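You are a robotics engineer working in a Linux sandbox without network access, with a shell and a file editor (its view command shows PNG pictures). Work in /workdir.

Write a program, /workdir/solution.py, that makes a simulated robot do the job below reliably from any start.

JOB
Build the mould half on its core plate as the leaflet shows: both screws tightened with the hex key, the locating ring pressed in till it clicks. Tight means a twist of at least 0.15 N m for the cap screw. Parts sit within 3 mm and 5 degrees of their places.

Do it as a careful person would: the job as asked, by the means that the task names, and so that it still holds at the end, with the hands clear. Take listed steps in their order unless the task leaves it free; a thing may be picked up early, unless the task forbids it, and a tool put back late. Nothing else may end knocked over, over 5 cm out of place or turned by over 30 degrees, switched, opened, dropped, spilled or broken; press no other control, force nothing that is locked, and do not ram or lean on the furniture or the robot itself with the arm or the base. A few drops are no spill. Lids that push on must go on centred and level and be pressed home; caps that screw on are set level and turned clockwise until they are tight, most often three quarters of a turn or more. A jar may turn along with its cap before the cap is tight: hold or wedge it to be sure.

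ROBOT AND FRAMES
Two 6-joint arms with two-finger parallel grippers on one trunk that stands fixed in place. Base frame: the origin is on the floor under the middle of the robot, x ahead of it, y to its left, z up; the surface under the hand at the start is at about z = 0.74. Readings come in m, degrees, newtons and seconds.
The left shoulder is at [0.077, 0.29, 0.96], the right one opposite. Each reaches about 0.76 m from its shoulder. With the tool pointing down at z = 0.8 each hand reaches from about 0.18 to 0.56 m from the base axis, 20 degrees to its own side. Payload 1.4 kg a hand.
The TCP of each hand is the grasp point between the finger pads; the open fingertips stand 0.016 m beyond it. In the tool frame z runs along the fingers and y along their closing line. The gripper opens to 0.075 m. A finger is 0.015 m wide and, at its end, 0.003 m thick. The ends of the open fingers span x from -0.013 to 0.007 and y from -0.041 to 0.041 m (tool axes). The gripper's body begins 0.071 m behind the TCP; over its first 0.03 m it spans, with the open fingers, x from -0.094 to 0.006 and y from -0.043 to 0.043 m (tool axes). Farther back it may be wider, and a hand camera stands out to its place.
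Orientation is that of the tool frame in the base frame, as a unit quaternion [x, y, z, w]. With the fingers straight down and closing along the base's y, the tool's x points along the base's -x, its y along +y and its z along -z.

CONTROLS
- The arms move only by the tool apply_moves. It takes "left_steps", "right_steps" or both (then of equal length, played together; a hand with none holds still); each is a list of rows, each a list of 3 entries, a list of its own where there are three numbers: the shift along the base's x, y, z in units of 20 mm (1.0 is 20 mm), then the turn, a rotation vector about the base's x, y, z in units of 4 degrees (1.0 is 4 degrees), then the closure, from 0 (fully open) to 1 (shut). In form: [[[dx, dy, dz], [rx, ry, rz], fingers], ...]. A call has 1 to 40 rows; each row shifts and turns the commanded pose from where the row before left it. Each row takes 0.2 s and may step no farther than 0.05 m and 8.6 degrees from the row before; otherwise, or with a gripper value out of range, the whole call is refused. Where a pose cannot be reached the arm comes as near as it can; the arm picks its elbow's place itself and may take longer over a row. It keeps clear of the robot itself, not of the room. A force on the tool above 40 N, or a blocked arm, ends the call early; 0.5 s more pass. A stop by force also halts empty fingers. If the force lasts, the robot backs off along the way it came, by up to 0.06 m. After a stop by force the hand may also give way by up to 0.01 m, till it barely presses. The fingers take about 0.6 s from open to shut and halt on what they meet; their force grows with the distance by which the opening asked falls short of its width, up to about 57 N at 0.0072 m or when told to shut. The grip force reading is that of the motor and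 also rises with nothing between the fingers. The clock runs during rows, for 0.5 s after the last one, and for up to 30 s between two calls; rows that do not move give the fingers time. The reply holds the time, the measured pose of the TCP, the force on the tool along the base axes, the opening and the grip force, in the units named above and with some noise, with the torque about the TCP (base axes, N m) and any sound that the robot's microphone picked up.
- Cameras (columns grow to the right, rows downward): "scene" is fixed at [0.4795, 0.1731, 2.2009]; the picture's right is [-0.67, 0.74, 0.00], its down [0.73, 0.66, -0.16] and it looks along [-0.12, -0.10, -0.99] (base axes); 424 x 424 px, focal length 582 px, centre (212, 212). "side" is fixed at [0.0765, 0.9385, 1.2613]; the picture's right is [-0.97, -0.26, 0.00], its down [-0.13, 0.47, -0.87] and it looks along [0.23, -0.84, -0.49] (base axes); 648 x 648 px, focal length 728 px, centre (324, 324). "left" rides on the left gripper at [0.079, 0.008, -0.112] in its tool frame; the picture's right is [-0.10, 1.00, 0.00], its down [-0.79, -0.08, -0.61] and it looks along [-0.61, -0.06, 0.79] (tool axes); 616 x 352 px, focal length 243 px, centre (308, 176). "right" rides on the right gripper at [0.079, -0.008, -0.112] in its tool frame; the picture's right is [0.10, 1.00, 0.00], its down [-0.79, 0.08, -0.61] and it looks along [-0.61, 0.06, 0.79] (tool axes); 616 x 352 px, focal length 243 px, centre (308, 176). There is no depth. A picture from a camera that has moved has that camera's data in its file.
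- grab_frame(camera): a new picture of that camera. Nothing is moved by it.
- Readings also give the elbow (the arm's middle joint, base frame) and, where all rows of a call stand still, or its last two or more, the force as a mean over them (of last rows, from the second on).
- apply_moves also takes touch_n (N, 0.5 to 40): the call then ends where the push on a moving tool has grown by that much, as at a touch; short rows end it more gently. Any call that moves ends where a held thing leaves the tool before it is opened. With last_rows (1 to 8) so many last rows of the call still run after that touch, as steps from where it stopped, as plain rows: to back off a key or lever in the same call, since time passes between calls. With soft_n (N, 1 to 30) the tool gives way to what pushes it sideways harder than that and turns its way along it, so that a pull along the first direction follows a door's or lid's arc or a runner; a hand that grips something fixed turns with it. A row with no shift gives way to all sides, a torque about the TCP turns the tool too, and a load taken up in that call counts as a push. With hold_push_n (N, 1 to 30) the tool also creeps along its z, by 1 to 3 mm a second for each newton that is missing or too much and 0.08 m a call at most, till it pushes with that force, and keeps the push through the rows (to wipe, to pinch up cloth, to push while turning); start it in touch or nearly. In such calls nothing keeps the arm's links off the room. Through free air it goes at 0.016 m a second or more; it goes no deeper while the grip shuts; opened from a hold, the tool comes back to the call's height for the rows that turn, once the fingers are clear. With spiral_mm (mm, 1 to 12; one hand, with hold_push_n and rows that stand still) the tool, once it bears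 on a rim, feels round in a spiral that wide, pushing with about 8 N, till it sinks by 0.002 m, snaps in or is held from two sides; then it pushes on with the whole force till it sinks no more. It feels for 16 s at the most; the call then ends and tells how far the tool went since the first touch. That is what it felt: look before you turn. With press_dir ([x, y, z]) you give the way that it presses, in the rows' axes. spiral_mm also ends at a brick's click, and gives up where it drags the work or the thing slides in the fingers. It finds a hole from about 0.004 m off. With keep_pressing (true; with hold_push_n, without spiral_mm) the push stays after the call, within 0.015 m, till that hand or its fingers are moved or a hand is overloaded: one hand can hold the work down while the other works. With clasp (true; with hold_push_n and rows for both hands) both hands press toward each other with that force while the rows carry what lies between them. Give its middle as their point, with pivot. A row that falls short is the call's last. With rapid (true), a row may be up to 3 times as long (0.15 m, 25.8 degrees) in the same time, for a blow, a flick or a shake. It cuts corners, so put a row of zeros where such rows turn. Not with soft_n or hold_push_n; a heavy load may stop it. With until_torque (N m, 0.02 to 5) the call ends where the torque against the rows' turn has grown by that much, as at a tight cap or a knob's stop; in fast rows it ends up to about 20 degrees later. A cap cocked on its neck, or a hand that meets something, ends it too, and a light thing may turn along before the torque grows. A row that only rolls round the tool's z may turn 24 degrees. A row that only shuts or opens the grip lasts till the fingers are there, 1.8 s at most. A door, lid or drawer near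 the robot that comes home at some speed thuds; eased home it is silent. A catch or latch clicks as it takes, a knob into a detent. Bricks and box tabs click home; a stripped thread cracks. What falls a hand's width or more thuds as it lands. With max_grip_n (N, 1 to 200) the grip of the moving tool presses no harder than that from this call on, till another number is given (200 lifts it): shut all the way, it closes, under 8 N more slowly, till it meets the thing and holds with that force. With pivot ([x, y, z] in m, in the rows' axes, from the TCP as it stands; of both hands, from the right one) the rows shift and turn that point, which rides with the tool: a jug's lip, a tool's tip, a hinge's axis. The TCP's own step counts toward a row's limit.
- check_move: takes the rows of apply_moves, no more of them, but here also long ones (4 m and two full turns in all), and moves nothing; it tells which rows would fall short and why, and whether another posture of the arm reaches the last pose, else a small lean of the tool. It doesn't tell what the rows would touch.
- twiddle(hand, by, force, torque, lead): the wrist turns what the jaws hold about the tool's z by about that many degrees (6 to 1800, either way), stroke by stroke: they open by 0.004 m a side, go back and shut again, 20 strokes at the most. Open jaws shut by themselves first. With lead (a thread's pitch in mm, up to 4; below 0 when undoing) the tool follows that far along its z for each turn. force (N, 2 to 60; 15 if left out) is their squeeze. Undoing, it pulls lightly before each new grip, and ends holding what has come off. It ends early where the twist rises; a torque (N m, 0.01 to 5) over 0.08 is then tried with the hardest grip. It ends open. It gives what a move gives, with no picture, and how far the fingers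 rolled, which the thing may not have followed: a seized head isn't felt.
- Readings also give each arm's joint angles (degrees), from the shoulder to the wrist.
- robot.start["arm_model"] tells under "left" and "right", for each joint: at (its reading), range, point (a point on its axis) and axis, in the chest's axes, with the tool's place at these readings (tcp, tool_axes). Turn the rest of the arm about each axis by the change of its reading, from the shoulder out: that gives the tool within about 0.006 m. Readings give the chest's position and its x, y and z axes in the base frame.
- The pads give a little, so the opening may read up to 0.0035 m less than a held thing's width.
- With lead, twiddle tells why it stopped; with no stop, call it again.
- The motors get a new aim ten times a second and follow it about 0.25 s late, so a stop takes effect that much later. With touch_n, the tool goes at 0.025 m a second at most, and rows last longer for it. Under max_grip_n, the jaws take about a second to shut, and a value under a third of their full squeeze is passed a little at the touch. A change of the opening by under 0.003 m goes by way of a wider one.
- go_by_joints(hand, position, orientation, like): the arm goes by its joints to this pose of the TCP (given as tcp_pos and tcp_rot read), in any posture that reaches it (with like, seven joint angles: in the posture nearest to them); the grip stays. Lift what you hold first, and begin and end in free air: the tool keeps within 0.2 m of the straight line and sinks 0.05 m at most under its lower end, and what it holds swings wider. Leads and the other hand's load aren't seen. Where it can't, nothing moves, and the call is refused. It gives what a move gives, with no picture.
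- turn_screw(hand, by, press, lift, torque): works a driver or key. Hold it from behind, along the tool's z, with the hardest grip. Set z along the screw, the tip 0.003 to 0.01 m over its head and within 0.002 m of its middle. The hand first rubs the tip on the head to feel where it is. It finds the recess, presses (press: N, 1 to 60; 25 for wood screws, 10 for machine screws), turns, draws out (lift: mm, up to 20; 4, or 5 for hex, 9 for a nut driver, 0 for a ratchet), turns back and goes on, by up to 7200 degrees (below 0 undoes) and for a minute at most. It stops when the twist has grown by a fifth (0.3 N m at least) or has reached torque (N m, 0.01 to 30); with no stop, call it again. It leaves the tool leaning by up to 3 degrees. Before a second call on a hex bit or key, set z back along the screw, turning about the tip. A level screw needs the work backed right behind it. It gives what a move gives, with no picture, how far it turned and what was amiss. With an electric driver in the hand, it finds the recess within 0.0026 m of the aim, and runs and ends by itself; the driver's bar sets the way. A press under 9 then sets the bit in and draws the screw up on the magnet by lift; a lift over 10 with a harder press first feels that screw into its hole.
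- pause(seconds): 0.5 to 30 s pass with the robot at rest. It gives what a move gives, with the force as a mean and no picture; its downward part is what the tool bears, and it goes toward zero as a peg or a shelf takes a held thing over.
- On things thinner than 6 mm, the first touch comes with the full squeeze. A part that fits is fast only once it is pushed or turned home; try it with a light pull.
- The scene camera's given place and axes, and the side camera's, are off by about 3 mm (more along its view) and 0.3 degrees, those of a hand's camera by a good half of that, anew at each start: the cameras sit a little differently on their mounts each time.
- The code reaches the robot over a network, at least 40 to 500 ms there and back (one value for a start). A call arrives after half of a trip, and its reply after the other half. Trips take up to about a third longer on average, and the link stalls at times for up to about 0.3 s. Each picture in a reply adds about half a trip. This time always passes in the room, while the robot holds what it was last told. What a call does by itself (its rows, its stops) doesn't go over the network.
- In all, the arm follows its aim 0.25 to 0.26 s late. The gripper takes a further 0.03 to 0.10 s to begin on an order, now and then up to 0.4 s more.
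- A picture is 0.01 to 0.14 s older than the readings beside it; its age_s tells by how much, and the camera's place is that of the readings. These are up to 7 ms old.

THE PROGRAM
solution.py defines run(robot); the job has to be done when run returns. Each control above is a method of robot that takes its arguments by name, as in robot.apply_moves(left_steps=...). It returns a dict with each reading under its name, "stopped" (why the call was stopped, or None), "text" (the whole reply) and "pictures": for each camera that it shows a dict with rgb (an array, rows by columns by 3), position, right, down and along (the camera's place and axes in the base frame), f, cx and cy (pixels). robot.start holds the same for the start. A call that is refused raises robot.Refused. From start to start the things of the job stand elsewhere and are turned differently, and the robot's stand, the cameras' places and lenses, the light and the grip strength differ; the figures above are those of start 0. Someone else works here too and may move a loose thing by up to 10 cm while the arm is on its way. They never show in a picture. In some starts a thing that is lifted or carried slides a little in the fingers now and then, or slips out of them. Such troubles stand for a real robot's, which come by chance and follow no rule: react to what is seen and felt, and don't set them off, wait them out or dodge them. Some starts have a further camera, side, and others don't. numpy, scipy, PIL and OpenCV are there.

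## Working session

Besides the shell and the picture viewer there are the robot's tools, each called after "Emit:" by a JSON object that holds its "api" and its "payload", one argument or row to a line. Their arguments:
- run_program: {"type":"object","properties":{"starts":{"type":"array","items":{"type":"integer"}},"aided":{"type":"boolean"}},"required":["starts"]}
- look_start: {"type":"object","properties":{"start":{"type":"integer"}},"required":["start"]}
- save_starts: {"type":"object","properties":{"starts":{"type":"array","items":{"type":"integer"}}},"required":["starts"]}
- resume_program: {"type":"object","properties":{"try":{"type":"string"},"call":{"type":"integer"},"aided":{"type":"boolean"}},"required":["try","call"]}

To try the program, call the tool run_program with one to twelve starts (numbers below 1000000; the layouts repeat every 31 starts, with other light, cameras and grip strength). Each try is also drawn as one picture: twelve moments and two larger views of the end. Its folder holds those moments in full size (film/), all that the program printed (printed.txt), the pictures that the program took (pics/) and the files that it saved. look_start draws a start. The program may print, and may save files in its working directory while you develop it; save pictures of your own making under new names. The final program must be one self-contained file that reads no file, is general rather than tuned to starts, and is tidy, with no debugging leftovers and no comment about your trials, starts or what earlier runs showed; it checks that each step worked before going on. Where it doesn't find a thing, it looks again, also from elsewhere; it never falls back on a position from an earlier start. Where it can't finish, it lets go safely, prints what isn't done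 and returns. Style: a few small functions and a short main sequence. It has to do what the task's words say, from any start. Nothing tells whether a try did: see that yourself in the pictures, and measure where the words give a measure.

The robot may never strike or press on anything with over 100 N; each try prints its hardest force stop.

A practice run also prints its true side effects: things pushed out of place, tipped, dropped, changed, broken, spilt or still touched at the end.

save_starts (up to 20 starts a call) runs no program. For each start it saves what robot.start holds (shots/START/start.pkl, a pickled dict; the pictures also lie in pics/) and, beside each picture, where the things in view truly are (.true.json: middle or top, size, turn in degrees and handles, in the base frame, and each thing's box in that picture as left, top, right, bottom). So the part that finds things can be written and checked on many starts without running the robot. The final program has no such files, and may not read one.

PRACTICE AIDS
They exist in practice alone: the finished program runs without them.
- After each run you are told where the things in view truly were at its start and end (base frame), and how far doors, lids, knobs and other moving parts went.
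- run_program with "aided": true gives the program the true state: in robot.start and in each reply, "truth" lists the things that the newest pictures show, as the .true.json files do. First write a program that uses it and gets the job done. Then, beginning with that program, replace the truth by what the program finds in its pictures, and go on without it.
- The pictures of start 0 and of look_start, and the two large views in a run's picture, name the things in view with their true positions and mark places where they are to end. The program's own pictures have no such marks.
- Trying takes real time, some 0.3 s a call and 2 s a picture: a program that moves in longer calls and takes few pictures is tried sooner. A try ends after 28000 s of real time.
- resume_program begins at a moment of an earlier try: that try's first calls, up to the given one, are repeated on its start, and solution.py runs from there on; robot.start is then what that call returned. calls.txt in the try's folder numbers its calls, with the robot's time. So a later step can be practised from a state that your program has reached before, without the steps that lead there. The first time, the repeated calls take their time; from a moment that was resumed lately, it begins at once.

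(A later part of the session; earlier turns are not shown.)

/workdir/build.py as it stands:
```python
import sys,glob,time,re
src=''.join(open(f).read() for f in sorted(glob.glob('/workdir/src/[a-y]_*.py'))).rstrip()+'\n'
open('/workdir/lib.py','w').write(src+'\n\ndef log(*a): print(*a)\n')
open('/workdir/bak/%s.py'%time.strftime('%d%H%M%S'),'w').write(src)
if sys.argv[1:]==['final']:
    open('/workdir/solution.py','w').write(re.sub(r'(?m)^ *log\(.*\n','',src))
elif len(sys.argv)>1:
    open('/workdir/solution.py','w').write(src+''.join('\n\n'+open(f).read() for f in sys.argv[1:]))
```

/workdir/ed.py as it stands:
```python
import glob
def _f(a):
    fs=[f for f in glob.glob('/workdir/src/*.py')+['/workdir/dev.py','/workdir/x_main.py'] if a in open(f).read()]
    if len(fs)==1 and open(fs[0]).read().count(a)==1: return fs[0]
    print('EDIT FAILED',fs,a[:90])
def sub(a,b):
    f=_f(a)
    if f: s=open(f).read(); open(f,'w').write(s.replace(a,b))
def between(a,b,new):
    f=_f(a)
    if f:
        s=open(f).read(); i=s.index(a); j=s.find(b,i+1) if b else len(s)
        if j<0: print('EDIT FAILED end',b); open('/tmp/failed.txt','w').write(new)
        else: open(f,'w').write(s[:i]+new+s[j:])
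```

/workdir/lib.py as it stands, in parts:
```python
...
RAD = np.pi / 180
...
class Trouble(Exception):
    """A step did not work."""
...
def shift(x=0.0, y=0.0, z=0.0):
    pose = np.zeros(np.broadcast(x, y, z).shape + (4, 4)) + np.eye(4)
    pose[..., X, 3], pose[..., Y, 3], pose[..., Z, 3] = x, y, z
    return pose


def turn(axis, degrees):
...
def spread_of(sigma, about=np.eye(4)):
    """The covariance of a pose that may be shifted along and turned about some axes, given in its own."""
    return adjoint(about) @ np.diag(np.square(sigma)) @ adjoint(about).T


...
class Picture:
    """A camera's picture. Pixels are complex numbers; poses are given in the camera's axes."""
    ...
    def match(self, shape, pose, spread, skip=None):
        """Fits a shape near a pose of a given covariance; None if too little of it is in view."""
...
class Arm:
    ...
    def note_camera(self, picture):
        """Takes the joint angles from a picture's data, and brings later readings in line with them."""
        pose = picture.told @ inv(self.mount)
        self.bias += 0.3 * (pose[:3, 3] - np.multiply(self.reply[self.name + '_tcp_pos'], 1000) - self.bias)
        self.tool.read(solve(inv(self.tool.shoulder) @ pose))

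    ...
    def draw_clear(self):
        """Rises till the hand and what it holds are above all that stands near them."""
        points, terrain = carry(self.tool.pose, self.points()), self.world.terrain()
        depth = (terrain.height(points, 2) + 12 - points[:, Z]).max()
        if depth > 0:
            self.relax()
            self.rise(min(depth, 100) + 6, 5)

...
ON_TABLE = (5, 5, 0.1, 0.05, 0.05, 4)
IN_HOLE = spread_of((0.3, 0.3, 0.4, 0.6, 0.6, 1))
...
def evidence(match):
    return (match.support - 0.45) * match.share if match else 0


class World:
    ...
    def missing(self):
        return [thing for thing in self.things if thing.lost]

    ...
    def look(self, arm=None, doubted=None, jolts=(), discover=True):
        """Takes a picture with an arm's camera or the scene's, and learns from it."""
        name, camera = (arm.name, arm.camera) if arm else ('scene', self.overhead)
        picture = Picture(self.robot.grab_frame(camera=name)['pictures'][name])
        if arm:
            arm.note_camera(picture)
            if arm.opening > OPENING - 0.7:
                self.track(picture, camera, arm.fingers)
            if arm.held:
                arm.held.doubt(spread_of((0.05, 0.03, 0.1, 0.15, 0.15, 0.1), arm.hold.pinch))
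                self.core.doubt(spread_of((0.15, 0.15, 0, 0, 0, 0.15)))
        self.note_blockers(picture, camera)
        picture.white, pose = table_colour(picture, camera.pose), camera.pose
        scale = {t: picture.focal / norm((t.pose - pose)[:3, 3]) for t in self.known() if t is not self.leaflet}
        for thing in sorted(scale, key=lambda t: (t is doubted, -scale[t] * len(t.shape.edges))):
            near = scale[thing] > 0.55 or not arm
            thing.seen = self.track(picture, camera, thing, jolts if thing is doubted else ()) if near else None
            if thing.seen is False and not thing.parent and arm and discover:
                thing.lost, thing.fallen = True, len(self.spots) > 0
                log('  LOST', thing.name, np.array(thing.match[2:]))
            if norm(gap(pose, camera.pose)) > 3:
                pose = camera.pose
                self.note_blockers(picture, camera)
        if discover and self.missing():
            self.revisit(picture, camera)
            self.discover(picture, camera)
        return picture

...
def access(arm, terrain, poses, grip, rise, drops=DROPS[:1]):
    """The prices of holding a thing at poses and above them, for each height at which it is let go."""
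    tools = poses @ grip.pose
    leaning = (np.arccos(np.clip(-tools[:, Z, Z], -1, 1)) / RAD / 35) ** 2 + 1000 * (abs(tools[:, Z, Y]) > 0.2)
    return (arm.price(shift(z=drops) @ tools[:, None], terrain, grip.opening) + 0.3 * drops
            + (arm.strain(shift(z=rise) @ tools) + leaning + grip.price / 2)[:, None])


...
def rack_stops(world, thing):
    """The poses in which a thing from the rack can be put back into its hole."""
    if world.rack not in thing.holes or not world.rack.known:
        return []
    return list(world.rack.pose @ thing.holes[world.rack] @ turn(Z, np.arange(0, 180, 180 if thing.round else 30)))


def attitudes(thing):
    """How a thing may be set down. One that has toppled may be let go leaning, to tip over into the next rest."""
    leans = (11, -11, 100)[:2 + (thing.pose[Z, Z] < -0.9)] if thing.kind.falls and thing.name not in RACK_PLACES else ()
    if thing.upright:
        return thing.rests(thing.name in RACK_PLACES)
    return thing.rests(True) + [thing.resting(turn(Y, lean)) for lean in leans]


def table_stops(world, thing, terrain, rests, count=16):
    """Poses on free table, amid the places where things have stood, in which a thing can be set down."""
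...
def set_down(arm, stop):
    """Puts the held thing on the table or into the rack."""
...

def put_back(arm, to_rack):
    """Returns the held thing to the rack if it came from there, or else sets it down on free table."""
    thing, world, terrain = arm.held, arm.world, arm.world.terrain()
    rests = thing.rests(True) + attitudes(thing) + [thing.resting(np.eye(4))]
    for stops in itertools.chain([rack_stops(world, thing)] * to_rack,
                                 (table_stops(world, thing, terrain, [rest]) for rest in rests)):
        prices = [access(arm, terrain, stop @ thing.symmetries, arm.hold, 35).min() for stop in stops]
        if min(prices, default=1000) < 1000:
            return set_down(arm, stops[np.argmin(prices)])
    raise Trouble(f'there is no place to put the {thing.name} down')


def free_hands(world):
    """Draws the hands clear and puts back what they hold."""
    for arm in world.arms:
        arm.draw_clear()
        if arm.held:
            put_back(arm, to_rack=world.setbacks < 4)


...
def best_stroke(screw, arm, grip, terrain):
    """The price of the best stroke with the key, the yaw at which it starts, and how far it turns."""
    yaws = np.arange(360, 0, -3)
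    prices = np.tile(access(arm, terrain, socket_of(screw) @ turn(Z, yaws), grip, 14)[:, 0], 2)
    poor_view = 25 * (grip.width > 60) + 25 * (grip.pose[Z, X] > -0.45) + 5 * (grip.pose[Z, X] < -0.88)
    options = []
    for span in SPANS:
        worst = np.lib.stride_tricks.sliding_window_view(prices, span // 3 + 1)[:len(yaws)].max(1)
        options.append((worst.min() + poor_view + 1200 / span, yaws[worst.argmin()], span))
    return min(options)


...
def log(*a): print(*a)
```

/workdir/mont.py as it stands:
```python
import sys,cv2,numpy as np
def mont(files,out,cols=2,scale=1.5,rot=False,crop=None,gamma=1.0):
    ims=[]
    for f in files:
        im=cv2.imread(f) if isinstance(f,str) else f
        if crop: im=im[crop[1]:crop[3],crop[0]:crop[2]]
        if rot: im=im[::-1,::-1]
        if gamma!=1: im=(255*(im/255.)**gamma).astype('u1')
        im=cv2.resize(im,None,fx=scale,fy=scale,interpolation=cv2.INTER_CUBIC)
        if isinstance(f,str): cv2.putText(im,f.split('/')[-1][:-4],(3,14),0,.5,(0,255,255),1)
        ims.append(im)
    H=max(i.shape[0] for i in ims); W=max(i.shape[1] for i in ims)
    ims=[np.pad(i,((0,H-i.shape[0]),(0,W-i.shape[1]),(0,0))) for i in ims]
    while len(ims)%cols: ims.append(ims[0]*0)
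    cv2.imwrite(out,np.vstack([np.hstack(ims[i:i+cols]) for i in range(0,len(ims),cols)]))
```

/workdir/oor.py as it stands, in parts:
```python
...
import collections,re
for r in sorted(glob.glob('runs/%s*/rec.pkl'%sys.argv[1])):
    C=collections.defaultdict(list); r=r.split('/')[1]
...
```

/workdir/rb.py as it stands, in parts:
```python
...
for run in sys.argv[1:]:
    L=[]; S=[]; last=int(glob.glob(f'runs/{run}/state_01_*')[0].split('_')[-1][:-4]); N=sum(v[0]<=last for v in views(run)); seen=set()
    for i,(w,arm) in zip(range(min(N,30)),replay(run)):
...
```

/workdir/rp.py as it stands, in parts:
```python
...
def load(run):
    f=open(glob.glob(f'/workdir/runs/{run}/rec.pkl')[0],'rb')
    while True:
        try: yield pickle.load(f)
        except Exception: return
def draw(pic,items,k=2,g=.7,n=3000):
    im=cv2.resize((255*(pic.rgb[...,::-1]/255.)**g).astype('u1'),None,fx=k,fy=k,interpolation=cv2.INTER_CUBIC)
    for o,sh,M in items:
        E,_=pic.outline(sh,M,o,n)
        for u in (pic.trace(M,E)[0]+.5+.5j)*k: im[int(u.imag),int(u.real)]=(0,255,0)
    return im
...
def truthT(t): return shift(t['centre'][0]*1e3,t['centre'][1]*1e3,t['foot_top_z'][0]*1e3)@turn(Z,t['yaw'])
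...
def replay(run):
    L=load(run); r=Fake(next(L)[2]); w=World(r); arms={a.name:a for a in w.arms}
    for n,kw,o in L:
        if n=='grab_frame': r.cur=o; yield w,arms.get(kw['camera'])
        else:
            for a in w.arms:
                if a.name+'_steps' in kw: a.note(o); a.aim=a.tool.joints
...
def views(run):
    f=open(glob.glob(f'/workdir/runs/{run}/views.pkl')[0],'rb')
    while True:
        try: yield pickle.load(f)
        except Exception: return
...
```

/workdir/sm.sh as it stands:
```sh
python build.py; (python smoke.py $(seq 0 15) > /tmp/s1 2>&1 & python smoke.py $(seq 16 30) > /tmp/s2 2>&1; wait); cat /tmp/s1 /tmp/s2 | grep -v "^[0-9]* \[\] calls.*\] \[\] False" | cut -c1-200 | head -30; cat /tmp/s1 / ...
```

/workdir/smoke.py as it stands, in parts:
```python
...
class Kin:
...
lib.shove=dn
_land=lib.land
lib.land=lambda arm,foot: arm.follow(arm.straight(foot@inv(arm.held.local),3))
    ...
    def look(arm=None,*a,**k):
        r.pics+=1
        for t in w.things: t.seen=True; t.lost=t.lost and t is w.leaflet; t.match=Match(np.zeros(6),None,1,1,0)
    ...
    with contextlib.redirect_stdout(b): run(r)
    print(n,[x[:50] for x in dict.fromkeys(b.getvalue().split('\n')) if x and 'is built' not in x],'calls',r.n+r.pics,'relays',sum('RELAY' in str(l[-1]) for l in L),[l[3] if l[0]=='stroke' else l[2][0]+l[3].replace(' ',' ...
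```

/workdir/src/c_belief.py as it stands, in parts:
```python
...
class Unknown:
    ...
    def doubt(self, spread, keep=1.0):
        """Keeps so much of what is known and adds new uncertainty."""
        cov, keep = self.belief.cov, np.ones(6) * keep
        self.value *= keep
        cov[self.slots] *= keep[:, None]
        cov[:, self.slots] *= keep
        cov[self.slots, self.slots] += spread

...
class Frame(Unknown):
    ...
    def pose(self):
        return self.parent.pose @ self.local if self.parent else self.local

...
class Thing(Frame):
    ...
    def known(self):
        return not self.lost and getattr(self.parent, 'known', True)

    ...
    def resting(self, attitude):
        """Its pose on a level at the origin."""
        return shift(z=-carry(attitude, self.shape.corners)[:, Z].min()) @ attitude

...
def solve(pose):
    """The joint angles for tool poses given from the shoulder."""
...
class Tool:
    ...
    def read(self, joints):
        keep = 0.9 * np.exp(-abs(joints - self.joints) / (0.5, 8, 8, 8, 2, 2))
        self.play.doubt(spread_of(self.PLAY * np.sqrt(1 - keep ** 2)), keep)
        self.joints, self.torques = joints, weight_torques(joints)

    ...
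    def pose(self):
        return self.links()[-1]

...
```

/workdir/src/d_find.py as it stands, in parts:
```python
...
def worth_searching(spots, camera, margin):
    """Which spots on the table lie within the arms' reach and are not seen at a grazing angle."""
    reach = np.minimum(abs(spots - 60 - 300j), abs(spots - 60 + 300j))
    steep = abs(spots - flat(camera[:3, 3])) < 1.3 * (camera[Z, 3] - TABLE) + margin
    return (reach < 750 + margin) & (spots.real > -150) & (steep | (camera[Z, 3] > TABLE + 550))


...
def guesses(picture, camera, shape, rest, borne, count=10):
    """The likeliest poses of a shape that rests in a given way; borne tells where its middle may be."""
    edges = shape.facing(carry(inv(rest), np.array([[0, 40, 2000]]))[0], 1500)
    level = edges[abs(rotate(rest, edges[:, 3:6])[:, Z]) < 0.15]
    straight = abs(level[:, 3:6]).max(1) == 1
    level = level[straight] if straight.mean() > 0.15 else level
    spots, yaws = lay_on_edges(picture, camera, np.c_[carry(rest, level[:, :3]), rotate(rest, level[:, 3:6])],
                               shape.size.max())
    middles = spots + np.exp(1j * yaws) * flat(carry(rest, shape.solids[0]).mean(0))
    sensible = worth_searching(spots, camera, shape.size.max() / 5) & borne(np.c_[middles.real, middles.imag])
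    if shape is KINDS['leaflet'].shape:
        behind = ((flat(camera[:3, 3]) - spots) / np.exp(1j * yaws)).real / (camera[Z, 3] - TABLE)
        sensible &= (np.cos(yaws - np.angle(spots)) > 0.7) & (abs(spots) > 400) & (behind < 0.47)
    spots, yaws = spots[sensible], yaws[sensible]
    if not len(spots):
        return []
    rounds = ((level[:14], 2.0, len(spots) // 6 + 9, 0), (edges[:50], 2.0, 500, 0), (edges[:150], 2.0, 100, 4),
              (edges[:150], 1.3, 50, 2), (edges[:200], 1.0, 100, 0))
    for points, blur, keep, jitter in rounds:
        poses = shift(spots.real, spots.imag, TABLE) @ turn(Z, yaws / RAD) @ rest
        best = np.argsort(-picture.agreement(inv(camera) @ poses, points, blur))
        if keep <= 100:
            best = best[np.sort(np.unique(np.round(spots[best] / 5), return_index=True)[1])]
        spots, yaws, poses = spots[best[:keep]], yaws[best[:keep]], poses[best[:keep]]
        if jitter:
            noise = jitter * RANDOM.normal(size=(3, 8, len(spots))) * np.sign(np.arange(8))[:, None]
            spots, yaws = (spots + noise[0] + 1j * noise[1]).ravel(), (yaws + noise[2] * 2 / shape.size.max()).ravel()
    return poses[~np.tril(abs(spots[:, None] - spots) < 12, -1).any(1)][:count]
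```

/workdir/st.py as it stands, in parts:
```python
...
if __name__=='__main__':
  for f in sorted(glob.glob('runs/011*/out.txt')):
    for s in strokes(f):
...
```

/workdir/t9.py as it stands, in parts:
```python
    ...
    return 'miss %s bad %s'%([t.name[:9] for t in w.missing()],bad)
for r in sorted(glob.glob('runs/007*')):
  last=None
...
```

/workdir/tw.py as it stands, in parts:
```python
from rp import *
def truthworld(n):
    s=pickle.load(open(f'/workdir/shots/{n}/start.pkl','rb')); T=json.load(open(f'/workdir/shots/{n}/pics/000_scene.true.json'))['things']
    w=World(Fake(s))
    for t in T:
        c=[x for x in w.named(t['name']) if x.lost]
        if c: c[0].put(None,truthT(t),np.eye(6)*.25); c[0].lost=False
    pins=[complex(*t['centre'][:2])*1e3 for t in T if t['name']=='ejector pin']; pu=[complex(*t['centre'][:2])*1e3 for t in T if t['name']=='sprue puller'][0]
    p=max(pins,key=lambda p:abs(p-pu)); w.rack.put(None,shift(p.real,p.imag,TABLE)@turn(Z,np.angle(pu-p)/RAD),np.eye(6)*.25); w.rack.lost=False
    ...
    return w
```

```bash
cd /workdir; python - <<'EOF'
from ed import *
sub("worst.min() + poor_view + 1200 / span,","worst.min() + poor_view + 2000 / span - 10,")
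between("def put_back(","def free_hands(",'''def put_back(arm):
    """Returns the held thing to the rack if it came from there, or else sets it down on free table."""
    thing, world, terrain = arm.held, arm.world, arm.world.terrain()
    rests = thing.rests(True) + attitudes(thing) + [thing.resting(np.eye(4))]
    for stops in itertools.chain([rack_stops(world, thing)] * 2, (table_stops(world, thing, terrain, [r]) for r in rests)):
        prices = [access(arm, terrain, stop @ thing.symmetries, arm.hold, 35).min() for stop in stops]
        if arm.held and min(prices, default=1000) < 1000:
            try:
                return set_down(arm, stops[np.argmin(prices + 2 * np.sign(np.arange(len(stops))))])
            except Trouble as trouble:
                print(trouble)
                arm.draw_clear()
    raise Trouble(f'the {thing.name} could not be put down')


''')
sub("put_back(arm, to_rack=world.setbacks < 4)","put_back(arm)")
s=open('smoke.py').read()
s=s.replace("_land=lib.land","lib.is_in=lambda *a:True").replace("[l for l in L if l[0] in('  route','  PRICE','shove')][:3]","[l[:4] for l in L if l[0] in('  route','  PRICE','shove')][:3]")
open('smoke.py','w').write(s)
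EOF
echo "cat /tmp/s1 /tmp/s2 | sed \"s/'//g; s/ \[\]//g; s/ False//\" | sed -E 's/(\.[0-9])[0-9]+/\1/g'| cut -c1-170" > sm2.sh
sh sm.sh >/dev/null; sh sm2.sh
```

```text
0 calls 500 relays 0 [r45x0w16, 66, 126]
1 calls 501 relays 0 [r52x0w16, 126, 126]
2 calls 515 relays 1 [r30x0w16, 126, 186]
3 calls 518 relays 1 [r58x0w16, 126, 126] (1, (3, [fetch, take, take, travel]))
4 calls 503 relays 0 [r30x0w16, 186, 66]
5 calls 500 relays 0 [r45x0w16, 126, 126]
6 calls 542 relays 2 [r20x0w16, l64x0w16, 126, 126] [(shove, 19, 2000.6, 1.7)]
7 calls 500 relays 0 [r38x0w16, 126, 126]
8 calls 518 relays 1 [r30x0w16, 186, 66] [(  route, 7, 2024.0), (  route, 7, 2026.0)]
9 calls 498 relays 0 [r30x0w16, 126, 126]
10 calls 532 relays 2 [r58x0w16, 126, 66]
11 calls 520 relays 0 [r30x0w16, 126, r58x0w16, 126]
12 calls 534 relays 1 [r38x0w70, r52x0w16, 126, r58x0w16, 66]
13 calls 502 relays 0 [r30x0w16, 126, 186]
14 calls 497 relays 0 [r38x0w16, 126, 186]
15 calls 500 relays 0 [r30x0w16, 126, 126]
16 calls 504 relays 0 [r30x0w16, 186, 186]
17 calls 520 relays 1 [r20x0w70, r64x0w16, 126, 126]
18 calls 532 relays 1 [r30x0w70, r45x0w16, 66, r58x0w16, 66]
19 calls 500 relays 0 [r30x0w16, 126, 66]
20 calls 549 relays 2 [r38x0w16, 126, r52x0w16, 66]
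21 calls 518 relays 1 [r38x0w16, 66, 126]
22 calls 523 relays 1 [r30x0w16, 186, 186] (1, (3, [tighten, line_up, travel, settle]))
23 calls 513 relays 0 [r52x0w16, 66, r58x0w16, 66]
24 calls 534 relays 2 [r58x0w16, 126, 126]
25 calls 521 relays 1 [r30x0w16, 186, 186]
26 calls 504 relays 0 [r58x0w16, 66, 126] [(shove, 19, 1017.6, 1.5)]
27 calls 501 relays 0 [r30x0w16, 186, 126]
28 calls 520 relays 1 [r20x0w16, l58x0w16, 126, 126]
29 calls 550 relays 3 [r30x0w70, r58x0w16, 66, 126]
30 calls 502 relays 0 [r30x0w16, 126, 126]
```

```bash
cd /workdir; cat >> smoke.py <<'EOF'
    if os.environ.get('V'):
        for l in L:
            if l[0] in ('plan','shove','  route','  PRICE'): print(*l)
EOF
V=1 python smoke.py 25 8 | grep -B1 -E "route|clamp|RELAY|price [1-9][0-9]\." | cut -c1-120 | grep -v "^--"; cat t9.py; python - <<'EOF'
from rp import *
lib.log=lambda *a:0
ims=[]
for r in sorted(glob.glob('runs/011*')+glob.glob('runs/007*')):
    G=replay(r[5:]); w,_=next(G); w.look(); a=w.leaflet.pose; w,arm=next(G)
    if arm: continue
    for t in w.known(): t.lost=bool(t.match and t.match.share<.85 and not t.parent)
    p=w.look(); im=draw(p,[(w.leaflet,w.leaflet.shape,inv(w.overhead.pose)@w.leaflet.pose)],1); cv2.putText(im,r[9:],(3,22),0,.8,(0,255,255),2); ims.append(im)
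    print(r[9:],[t.name for t in w.missing()],end='; ')
mont(ims,'v/a.png',6,.62)
EOF
```

```text
plan core insert right tilt -12 x 0 w 22 price 5.8 take 1.9 use 3.7 
plan core insert right tilt -12 x 0 w 22 price 12.6 take 4.6 use 4.0 
plan support plate left tilt 10 x 0 w 56 price 16.7 take 13.8 use 0.6 
plan spacer block left tilt 10 x 0 w 56 price 1.2 take 0.1 use 0.7 
plan clamp plate left tilt -12 x 0 w 56 price 19.8 take 11.4 use 0.1 RELAY [417.38 141.7  740.  ]
plan clamp plate left tilt 20 x 0 w 56 price 1.2 take 0.4 use 0.1 
plan locating ring right tilt 0 x 0 w 36 price 1.6 take 0.1 use 1.6 
8 [] calls 518 relays 1 ['r30x0w16', 186, 66] [('  route', 7, 2024.0), ('  route', 7, 2026.0)] False
plan core insert right tilt 10 x 0 w 22 price 9.7 take 5.8 use 3.9 
  route 7 2024.0
  route 7 2026.0
plan ejector plate left tilt 30 x 0 w 56 price 1.8 take 0.8 use 0.4 
plan spacer block left tilt -12 x 0 w 56 price 10.3 take 1.2 use 0.7 RELAY [352.61 146.67 740.  ]
plan spacer block left tilt 20 x 0 w 56 price 1.9 take 0.7 use 0.7 
plan spacer block right tilt 45 x 0 w 24 price 10.2 take 2.7 use 1.5 
plan clamp plate right tilt 10 x 0 w 56 price 1.2 take 0.6 use 0.4 
from rp import *
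D=[]; ims=[]
def rep(w):
    bad=[t['name'] for t in w.robot.start['truth'] if not any(x.name==t['name'] and norm((x.pose-truthT(t))[:3,3])<25 for x in w.known())]
    return 'miss %s bad %s'%([t.name[:9] for t in w.missing()],bad)
for r in sorted(glob.glob('runs/007*')):
  last=None
  for i,(w,a) in enumerate(replay(r[5:])):
    p=w.look(a,discover=i not in (1,15)); s=rep(w)
    if s!=last: print(r[-2:],i,s); last=s
    t=w.named('locating ring')[0]
    if a and t.seen and t.match.share>.9: D.append((r,t.name,w.robot.cur['pictures'][a.name],inv(a.camera.pose)@t.pose,a.side))
  w.robot=None; pickle.dump(w,open(f'/tmp/w{r[-2:]}.pkl','wb'))
pickle.dump(D,open('views2.pkl','wb'))
mont([crop(Picture(d[2]),KINDS[d[1]].shape,d[3],260) for d in sorted(D,key=lambda d:norm(d[3][:3,3]))[:12:2]],'v/a.png',6,1)Traceback (most recent call last):
  File "<stdin>", line 5, in <module>
StopIteration
```

View /workdir/v/a.png

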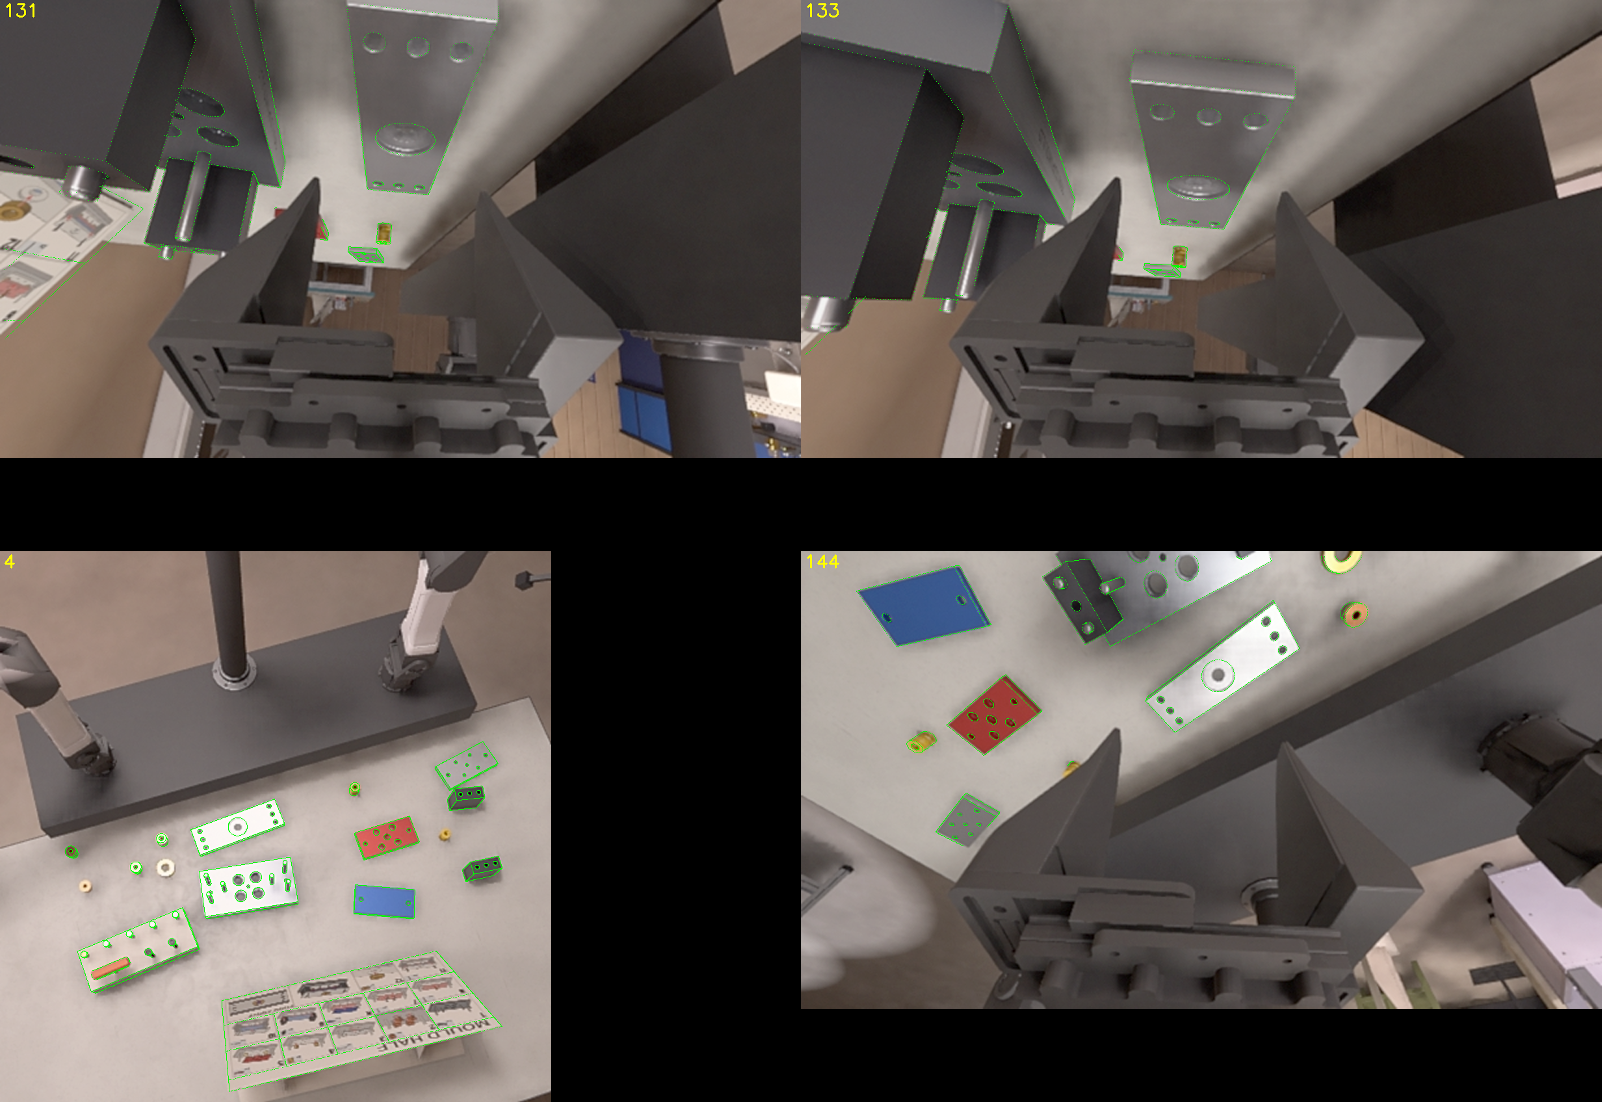

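```bash
cd /workdir; cat > lf.py <<'EOF'
from rp import *
lib.log=lambda *a:0
ims=[]
for r in sorted(sum((glob.glob('runs/%s*'%a) for a in sys.argv[1:]),[])):
    p=None
    for i,(w,arm) in zip(range(2),replay(r[5:])):
        if arm: break
        for t in w.known(): t.lost=bool(t.match and t.match.share<.85 and not t.parent)
        p=w.look()
    if not p: continue
    im=draw(p,[(w.leaflet,w.leaflet.shape,inv(w.overhead.pose)@w.leaflet.pose)],1); cv2.putText(im,r[9:],(3,22),0,.8,(0,255,255),2); ims.append(im)
    print(r[14:],[t.name for t in w.missing()],end='; ')
mont(ims,'v/a.png',6,.55)
EOF
python lf.py 007 011
```

```text
34 ['spacer block']; 37 ['locating ring', 'core insert']; 41 ['core insert', 'core insert']; 47 ['leaflet', 'core plate', 'clamp plate', 'ejector plate', 'spacer block', 'spacer block']; 49 []; 51 ['pin retainer', 'ejector plate', 'support plate', 'spacer block', 'core insert', 'return spring', 'return spring']; 52 ['core insert']; 54 ['return spring']; 57 ['return spring']; 60 []; 10 ['rack', 'core insert']; 12 []; 13 ['locating ring', 'core insert', 'core insert', 'core insert']; 16 ['spacer block', 'locating ring', 'core insert', 'core insert', 'core insert', 'core insert']; 18 ['core insert']; 20 ['spacer block']; 23 ['return spring']; 25 ['locating ring', 'core insert', 'core insert']; 29 ['rack', 'core insert', 'core insert', 'core insert']; 4 []; 5 []; 6 ['rack', 'return spring']; 
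```

View /workdir/v/a.png

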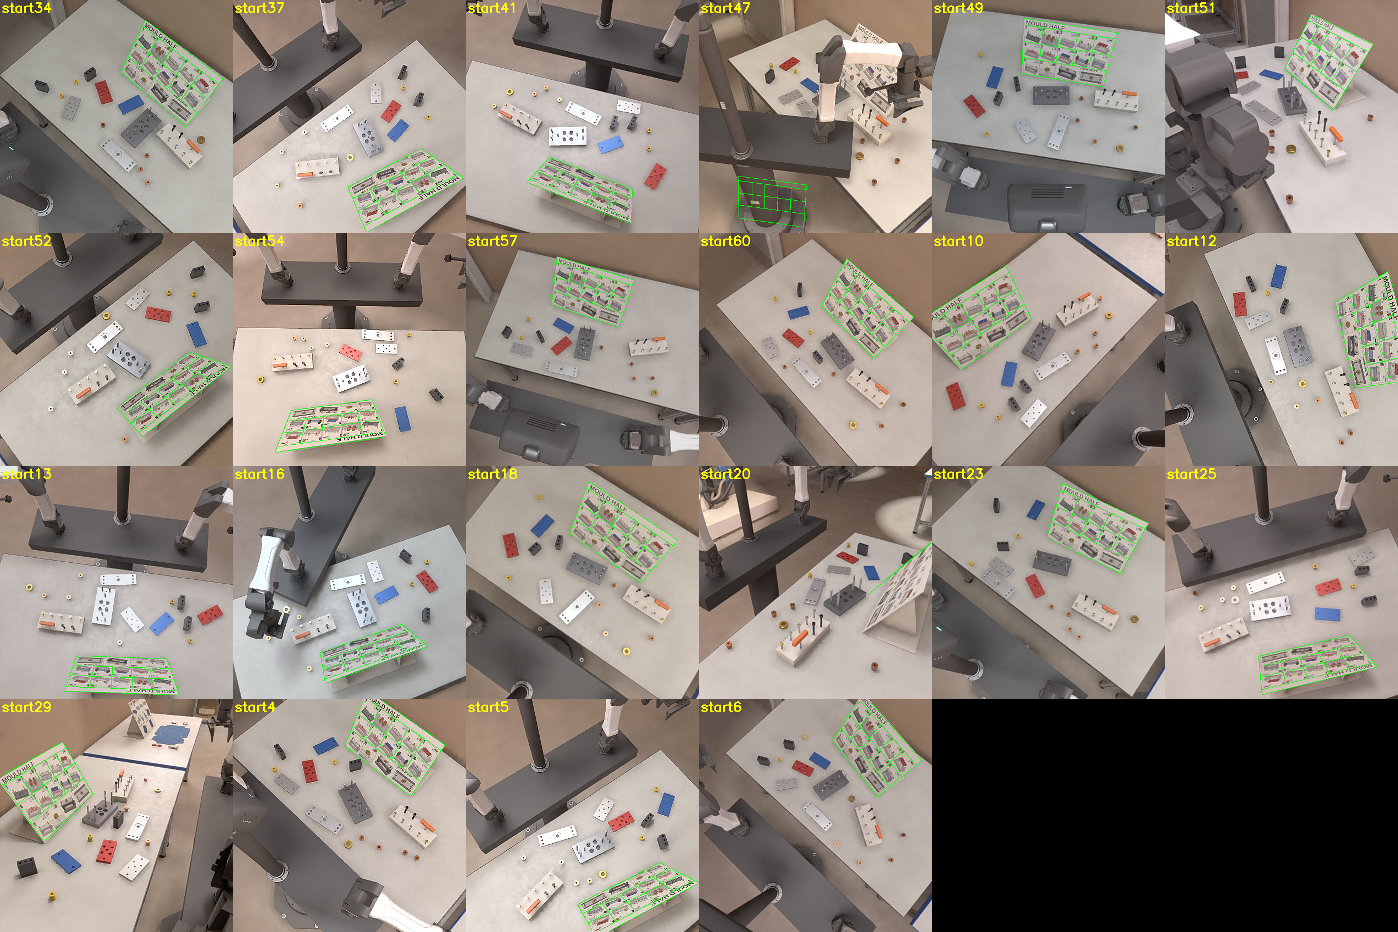

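```bash
cd /workdir; python - <<'EOF'
from rp import *
lib.log=lambda *a:0
for r in ('011_start20','007_start47','011_start16','011_start29','010_start14','011_start25'):
    out=[]
    for i,(w,arm) in zip(range(22),replay(r)):
        if i==1:
            for t in w.known(): t.lost=bool(t.match and t.match.share<.85 and not t.parent)
        p=w.look(arm,discover=i<2 or w.leaflet.lost or w.core.lost); cam=arm.camera if arm else w.overhead
        if w.leaflet.known:
            m=p.match(w.leaflet.shape,inv(cam.pose)@w.leaflet.pose,spread_of((5,5,2,.5,.5,2)),w.leaflet)
            if m and m.share>.3: out.append('%d:%.2f/%.1f'%(i,m.support,m.share))
    print(r,w.leaflet.pose[:2,3],w.leaflet.pose[:2,0],*out)
EOF
```

```text
011_start20 [665.67  53.75] [1.   0.09] 0:0.72/0.9 1:0.73/0.9 3:0.86/0.4 4:0.82/0.5 6:0.77/0.4 16:0.89/0.4 17:0.70/0.7 18:0.70/0.4 19:0.70/0.8 20:0.68/0.8 21:0.78/0.8
007_start47 [0. 0.] [1. 0.]
011_start16 [ 464.75 -458.01] [ 0.68 -0.74] 0:0.55/1.0 1:0.58/1.0 2:0.76/0.8 3:0.84/0.6 4:0.81/0.7 6:0.78/0.5 7:0.85/0.8 17:0.57/0.8 18:0.77/0.4 21:0.76/0.4
011_start29 [726.49 -41.65] [ 1.   -0.06] 0:0.81/1.0 1:0.81/1.0 3:0.72/0.5 4:0.74/0.7 6:0.86/0.4 16:0.78/0.4 17:0.70/0.7 18:0.72/0.4 19:0.74/0.8 20:0.80/0.8 21:0.71/0.7
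010_start14 [595.77   4.98] [ 0.98 -0.18] 0:0.60/1.0 1:0.56/1.0 2:0.76/0.3 3:0.62/0.5 4:0.74/0.4 5:0.68/0.8 7:0.37/0.6 8:0.82/0.4 9:0.73/0.5 17:0.61/0.7 18:0.68/0.8 20:0.79/0.7 21:0.73/0.7
011_start25 [557.48   5.43] [ 1.   -0.08] 0:0.62/1.0 1:0.48/1.0 8:0.87/0.3 9:0.78/0.5 17:0.82/0.6 18:0.67/0.7 19:0.83/0.4
```

```bash
cd /workdir; python - <<'EOF'
from rp import *
lib.log=lambda *a:0
for r in ('007_start47','011_start20','011_start29','011_start25'):
    out=[]
    for i,(w,arm) in zip(range(40),replay(r)):
        if i>1: w.leaflet.lost=True
        p=w.look(arm,discover=True); cam=arm.camera if arm else w.overhead
        if w.leaflet.known: out.append('%d:%s'%(i,w.leaflet.pose[:2,3].astype(int)))
    print(r,i,*out,[t.name for t in w.missing()])
EOF
```

```text
007_start47 0 ['leaflet', 'core plate', 'clamp plate', 'ejector plate', 'spacer block', 'spacer block']
011_start20 39 0:[649 283] 1:[649 283] 30:[665  54] ['leaflet']
011_start29 39 0:[726 -39] 1:[726 -39] 27:[715 -33] 28:[715 -33] 29:[716 -32] 30:[716 -32] 34:[726 -25] 35:[726 -29] 36:[726 -25] 37:[726 -25] ['leaflet', 'spacer block', 'spacer block']
011_start25 39 0:[556   7] 1:[556   7] 23:[562  17] 30:[556   6] ['leaflet', 'spacer block', 'locating ring']
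```

```bash
cd /workdir; python - <<'EOF'
from ed import *
sub("worth_searching(spots, camera, shape.size.max() / 5)","worth_searching(spots, camera, shape.size.max() / 2)")
sub("(behind < 0.47)","(behind < 0.38)")
sub("""        if discover and self.missing():
""","""        if discover and self.leaflet.known and not len(self.spots):
            match = picture.match(self.leaflet.shape, inv(camera.pose) @ self.leaflet.pose, spread_of(ON_TABLE) + IN_HOLE, self.leaflet)
            self.leaflet.lost = evidence(match) < -0.1
            log('  LOST leaflet') if self.leaflet.lost else 0
        if discover and self.missing():
""")
EOF
python build.py; python - <<'EOF'
from rp import *
lib.log=lambda *a:0
for r in ('011_start20','011_start29','011_start25'):
    out=[]
    for i,(w,arm) in zip(range(26),replay(r)):
        if i>1: w.leaflet.lost=True
        p=w.look(arm,discover=True); cam=arm.camera if arm else w.overhead
        if w.leaflet.known: out.append('%d:%s'%(i,w.leaflet.pose[:2,3].astype(int)))
    print(r,i,*out,[t.name for t in w.missing()])
EOF
cat > rd.py <<'EOF'
"""rd.py run..: replays the bearings with discovery"""
from rp import *
lib.log=lambda *a:L.append((i,)+a[:2])
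for run in sys.argv[1:]:
    L=[]; last=int(glob.glob(f'runs/{run}/state_01_*')[0].split('_')[-1][:-4]); N=sum(v[0]<=last for v in views(run)); prev=None; done=None
    for i,(w,arm) in zip(range(N),replay(run)):
        if i==1:
            for t in w.known(): t.lost=bool(t.match and t.match.share<.85 and not t.parent)
        w.look(arm,discover=arm is prev or not arm); prev=arm
        done=None if w.missing() else done or i
        if done and i>24: break
    bad=[t['name'] for t in w.robot.start.get('truth',[]) if not any(x.name==t['name'] and norm((x.pose-truthT(t))[:3,3])<20 for x in w.known())]
    print(run,N,'done',done,'miss',[t.name for t in w.missing()],'bad',bad,[(l[0],l[1].strip()[:8],l[-1][:8]) for l in L if l[1].strip()[:3] in('LOS','not','jol')],flush=True)
EOF
A="011_start4 011_start5 011_start13 011_start25 011_start29 011_start10 010_start1 010_start14 010_start17"; B="011_start23 011_start20 011_start6 011_start18 011_start12 011_start16 010_start22 010_start7 010_start9"
(python rd.py $A > /tmp/a & python rd.py $B >/tmp/b; wait); cat /tmp/a /tmp/b | sed "s/'//g" | cut -c1-200
```

```text
011_start20 25 0:[665  53] 1:[665  53] 17:[672  53] 19:[673  50] 20:[671  55] 21:[673  54] ['leaflet']
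011_start29 25 0:[726 -39] 1:[726 -39] 17:[724 -31] 19:[722 -35] 20:[723 -33] 21:[718 -37] ['leaflet']
011_start25 25 0:[557   7] 1:[557   7] 23:[562  17] ['leaflet', 'core insert']
011_start4 14 done 1 miss [] bad [] []
011_start5 14 done None miss [spacer block] bad [] []
011_start13 27 done 26 miss [] bad [] []
011_start25 31 done 27 miss [] bad [] [(20, LOST, return s)]
011_start29 24 done 23 miss [] bad [] []
011_start10 22 done None miss [core insert] bad [core insert] []
010_start1 56 done 27 miss [] bad [] []
010_start14 56 done 27 miss [] bad [] [(6, LOST, core pla), (6, LOST, clamp pl), (6, LOST, core ins), (7, LOST, rack), (7, LOST, ejector ), (8, LOST, ejector ), (21, LOST, core ins)]
010_start17 40 done None miss [core insert, core insert] bad [core insert, core insert] [(23, LOST, core ins), (31, LOST, core ins)]
011_start23 28 done 9 miss [] bad [] [(1, not, return s)]
011_start20 57 done 7 miss [] bad [] []
011_start6 17 done 10 miss [] bad [] []
011_start18 15 done 8 miss [] bad [] []
011_start12 26 done 1 miss [] bad [] []
011_start16 71 done 70 miss [] bad [] [(19, jolt, ejector ), (24, LOST, return s), (26, LOST, return s)]
010_start22 56 done 27 miss [] bad [] []
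010_start7 54 done 26 miss [] bad [] []
010_start9 28 done 23 miss [] bad [core insert] [(16, LOST, core ins)]
```

```bash
cd /workdir; cat > rv.py <<'EOF'
"""rv.py run:i,j.. : replay and draw"""
from rp import *
lib.log=lambda *a:0
ims=[]
for arg in sys.argv[1:]:
    run,I=arg.split(':'); I=list(map(int,I.split(','))); prev=None
    for i,(w,arm) in zip(range(max(I)+1),replay(run)):
        if i==1:
            for t in w.known(): t.lost=bool(t.match and t.match.share<.85 and not t.parent)
        K=w.known(); p=w.look(arm,discover=arm is prev or not arm); prev=arm; cam=arm.camera if arm else w.overhead
        if i in I or i+1 in I: print(run,i,' '.join('%s:%s%.2f/%.0f'%(t.name[:4]+t.name.split()[-1][:1],{True:'',False:'F'}[bool(t.seen)],t.match.support,t.match.surprise) for t in K if t.match and t.seen is not None and not t.parent),arm and arm.tool.joints.round())
        if i in I: im=draw(p,[(t,t.shape,inv(cam.pose)@t.pose) for t in K],2); cv2.putText(im,run[4:]+' %d'%i,(5,25),0,.9,(0,255,255),2); ims.append(im)
mont(ims,'v/a.png',2,.6)
EOF
python rv.py 010_start14:5,6 010_start17:23 010_start9:16; grep -h "LOST" runs/010_start{14,17,9}/out.txt | head -8
```

```text
010_start14 4 corep:0.77/2 clamp:0.77/4 [-25.  18. 101.  35.  34.  41.]
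010_start14 5 corep:0.64/2 rackr:0.81/2 ejecp:0.75/11 corei:0.79/2 [-67.  17. 102.  33. -32. -40.]
010_start14 6 corep:F0.11/9 clamp:F0.06/0 corei:F0.17/3 [-46.  58.  33.  80.   0.  -0.]
010_start17 22 corep:0.94/1 rackr:0.85/2 clamp:0.85/1 locar:0.66/4 corei:0.86/1 corei:0.82/1 [-50.  42.  92.  35.  18.  51.]
010_start17 23 corep:0.91/6 rackr:0.84/2 clamp:0.91/2 locar:0.68/5 corei:F0.10/0 corei:0.79/0 corei:0.89/0 [-50.  42.  91.  37.  18.  52.]
010_start9 15 rackr:0.84/2 corei:0.86/1 [-16.  57.  63.  52.   1.  12.]
010_start9 16 rackr:0.88/3 corei:F0.07/0 [-16.  58.  62.  54.   1.  13.]
[14]   LOST core plate [0.11 0.93 8.24]
[14]   LOST clamp plate [ 0.12  0.61 16.45]
[14]   LOST core insert [0.15 1.   0.64]
[16]   LOST rack [0.27 0.96 7.84]
[16]   LOST ejector plate [ 0.15  0.83 25.23]
[18]   LOST ejector plate [0.07 1.   1.88]
[45]   LOST core insert [0.16 1.   1.12]
[237]   LOST pin retainer [0.05 1.   0.6 ]
```

View /workdir/v/a.png

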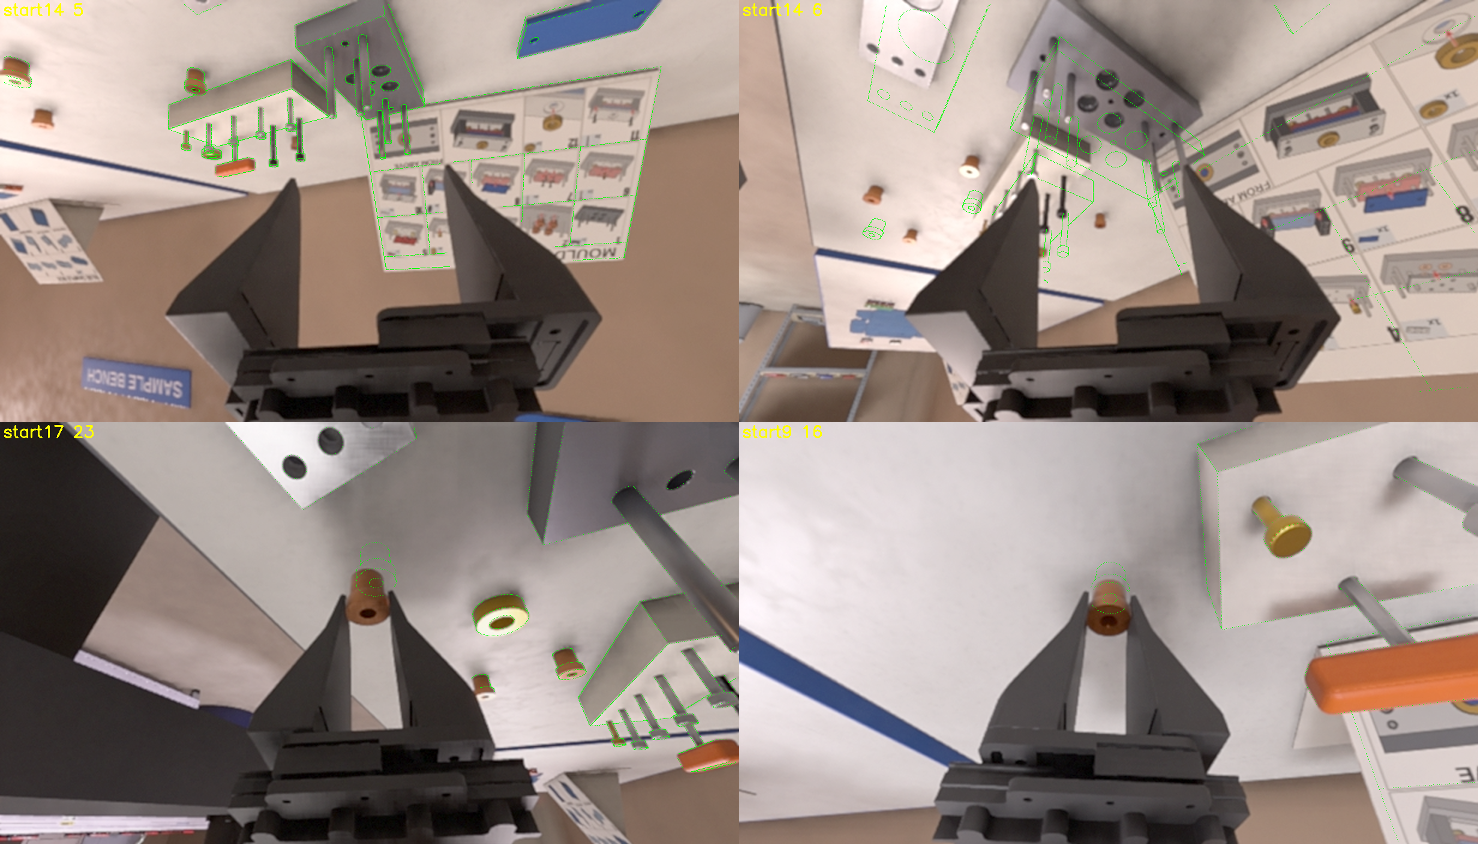

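```bash
cd /workdir; python - <<'EOF'
from rp import *
for i,(n,kw,o) in zip(range(19),load('010_start14')):
    if i>10: print(i,n,o['time'],o['left_joint angles'],[p.get('age_s') for p in o.get('pictures',{}).values()], len(kw.get('left_steps',[])))
for r in sorted(glob.glob('runs/01[01]*')):
    A=[];T=[];t=0
    for i,(n,kw,o) in zip(range(40),load(r[5:])):
        if n=='grab_frame' and kw['camera']!='scene': A.append(o['pictures'][kw['camera']].get('age_s')); T.append(o['time']-t)
        t=o['time']
    print(r[14:],'%.2f/%.2f'%(np.max(A),np.median(T)),end='; ')
EOF
```

```text
11 apply_moves 26.4 [66.7, 17.0, 0.0, 102.1, 33.5, 122.0, 40.5] [] 12Traceback (most recent call last):
  File "<stdin>", line 3, in <module>
KeyError: 'time'
```

```bash
cd /workdir; python - <<'EOF'
from rp import *
for i,(n,kw,o) in zip(range(19),load('010_start14')):
    if i>10: print(i,n,o.get('time'),o.get('left_joint angles'),o.get('left_ft_force'),[p.get('age_s') for p in o.get('pictures',{}).values()], len(kw.get('left_steps',[])), np.array(kw['left_steps'][-3][:2]).round(1).tolist() if 'left_steps' in kw else o['text'][:80])
    if i in (13,): 
        P=shift(*np.array(o['left_tcp_pos'])*1e3); P[:3,:3]=Rotation.from_quat(o['left_tcp_rot']).as_matrix(); print(solve(inv(shift(60,300,960))@P))
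    if i==14: print(solve(inv(shift(60,300,960))@Picture(o['pictures']['left']).told@inv(shift(79.1, 8, -112.4) @ turn(Z, 90 + 5.6) @ turn(X, -37.73))))
EOF
```

```text
11 apply_moves 26.4 [66.7, 17.0, 0.0, 102.1, 33.5, 122.0, 40.5] [-0.2, 2.7, -0.4] [] 12 [[-0.5, -0.5, 0.2], [-0.5, -0.8, 1.1]]
12 grab_frame None None None [0.089] 0 taken
13 apply_moves 29.4 [46.2, 57.9, 0.0, 33.9, 79.9, 89.7, 0.2] [4.1, -4.0, 1.3] [] 9 [[0.6, 0.4, -0.2], [-0.0, 1.1, -0.9]]
[-46.21  58.29  33.08  80.37   0.33  -0.19]
14 grab_frame None None None [0.093] 0 taken
[-46.17  58.1   33.35  79.73   0.33  -0.18]
15 apply_moves 32.8 [57.1, 34.5, 0.0, 64.9, 64.8, 108.1, 37.0] [-1.7, 3.3, -2.8] [] 8 [[-0.5, -0.1, 0.4], [-0.4, -0.6, 1.0]]
16 grab_frame None None None [0.082] 0 taken
17 apply_moves 36.4 [37.7, 30.2, 0.0, 74.5, 69.4, 89.7, 0.4] [1.1, -1.2, 1.3] [] 7 [[0.2, 1.2, -0.2], [-0.0, 0.9, -1.0]]
18 grab_frame None None None [0.085] 0 taken
```

```bash
cd /workdir; python - <<'EOF'
from rp import *
lib.log=lambda *a:0
for i,(w,arm) in zip(range(10),replay('010_start14')):
    if i>=6: arm.note_camera(Picture(w.robot.cur['pictures']['left'])); arm.tool.play.doubt(spread_of(np.full(6,2.5)))
    p=w.look(arm,discover=i<2)
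    if i>=6: print(i,arm.tool.play.value,[(t.name[:5],round(t.match.support,2)) for t in w.known() if t.seen is not None and not t.parent and t.match])
L=[x for _,x in zip(range(14),load('010_start14'))]
P=shift(*np.array(L[11][2]['left_tcp_pos'])*1e3); P[:3,:3]=Rotation.from_quat(L[11][2]['left_tcp_rot']).as_matrix()
for d,r,c in L[13][1]['left_steps']:
    P[:3,3]+=np.multiply(d,20); P[:3,:3]=Rotation.from_rotvec(np.multiply(r,4*RAD)).as_matrix()@P[:3,:3]; print(solve(inv(shift(60,300,960))@P).round())
EOF
```

```text
6 [-0.07 -1.05 -2.76 -1.11  0.14 -0.11] [('core ', 0.8), ('rack', 0.83), ('clamp', 0.66), ('core ', 0.71)]
7 [ 0.07  0.52  1.05  0.51 -0.1   0.08] [('core ', 0.63), ('rack', 0.87), ('eject', 0.65), ('core ', 0.85)]
8 [-0.31  0.13 -0.44  0.43 -0.17 -0.21] [('core ', 0.78), ('clamp', 0.92), ('pin r', 0.92), ('eject', 0.7), ('retur', 0.89)]
9 [ 0.33 -0.77  1.49 -0.89  0.09  0.6 ] [('eject', 0.93), ('suppo', 0.71), ('space', 0.8), ('retur', 0.94)]
[-66.  19.  99.  36. -30. -38.]
[-63.  23.  91.  41. -26. -34.]
[-60.  29.  81.  47. -21. -28.]
[-57.  35.  71.  54. -16. -21.]
[-54.  42.  60.  61. -11. -15.]
[-50.  49.  50.  69.  -5.  -8.]
[-47.  54.  40.  75.  -1.  -3.]
[-46.  57.  36.  78.   1.   0.]
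[-46.  57.  36.  78.   1.   0.]
```

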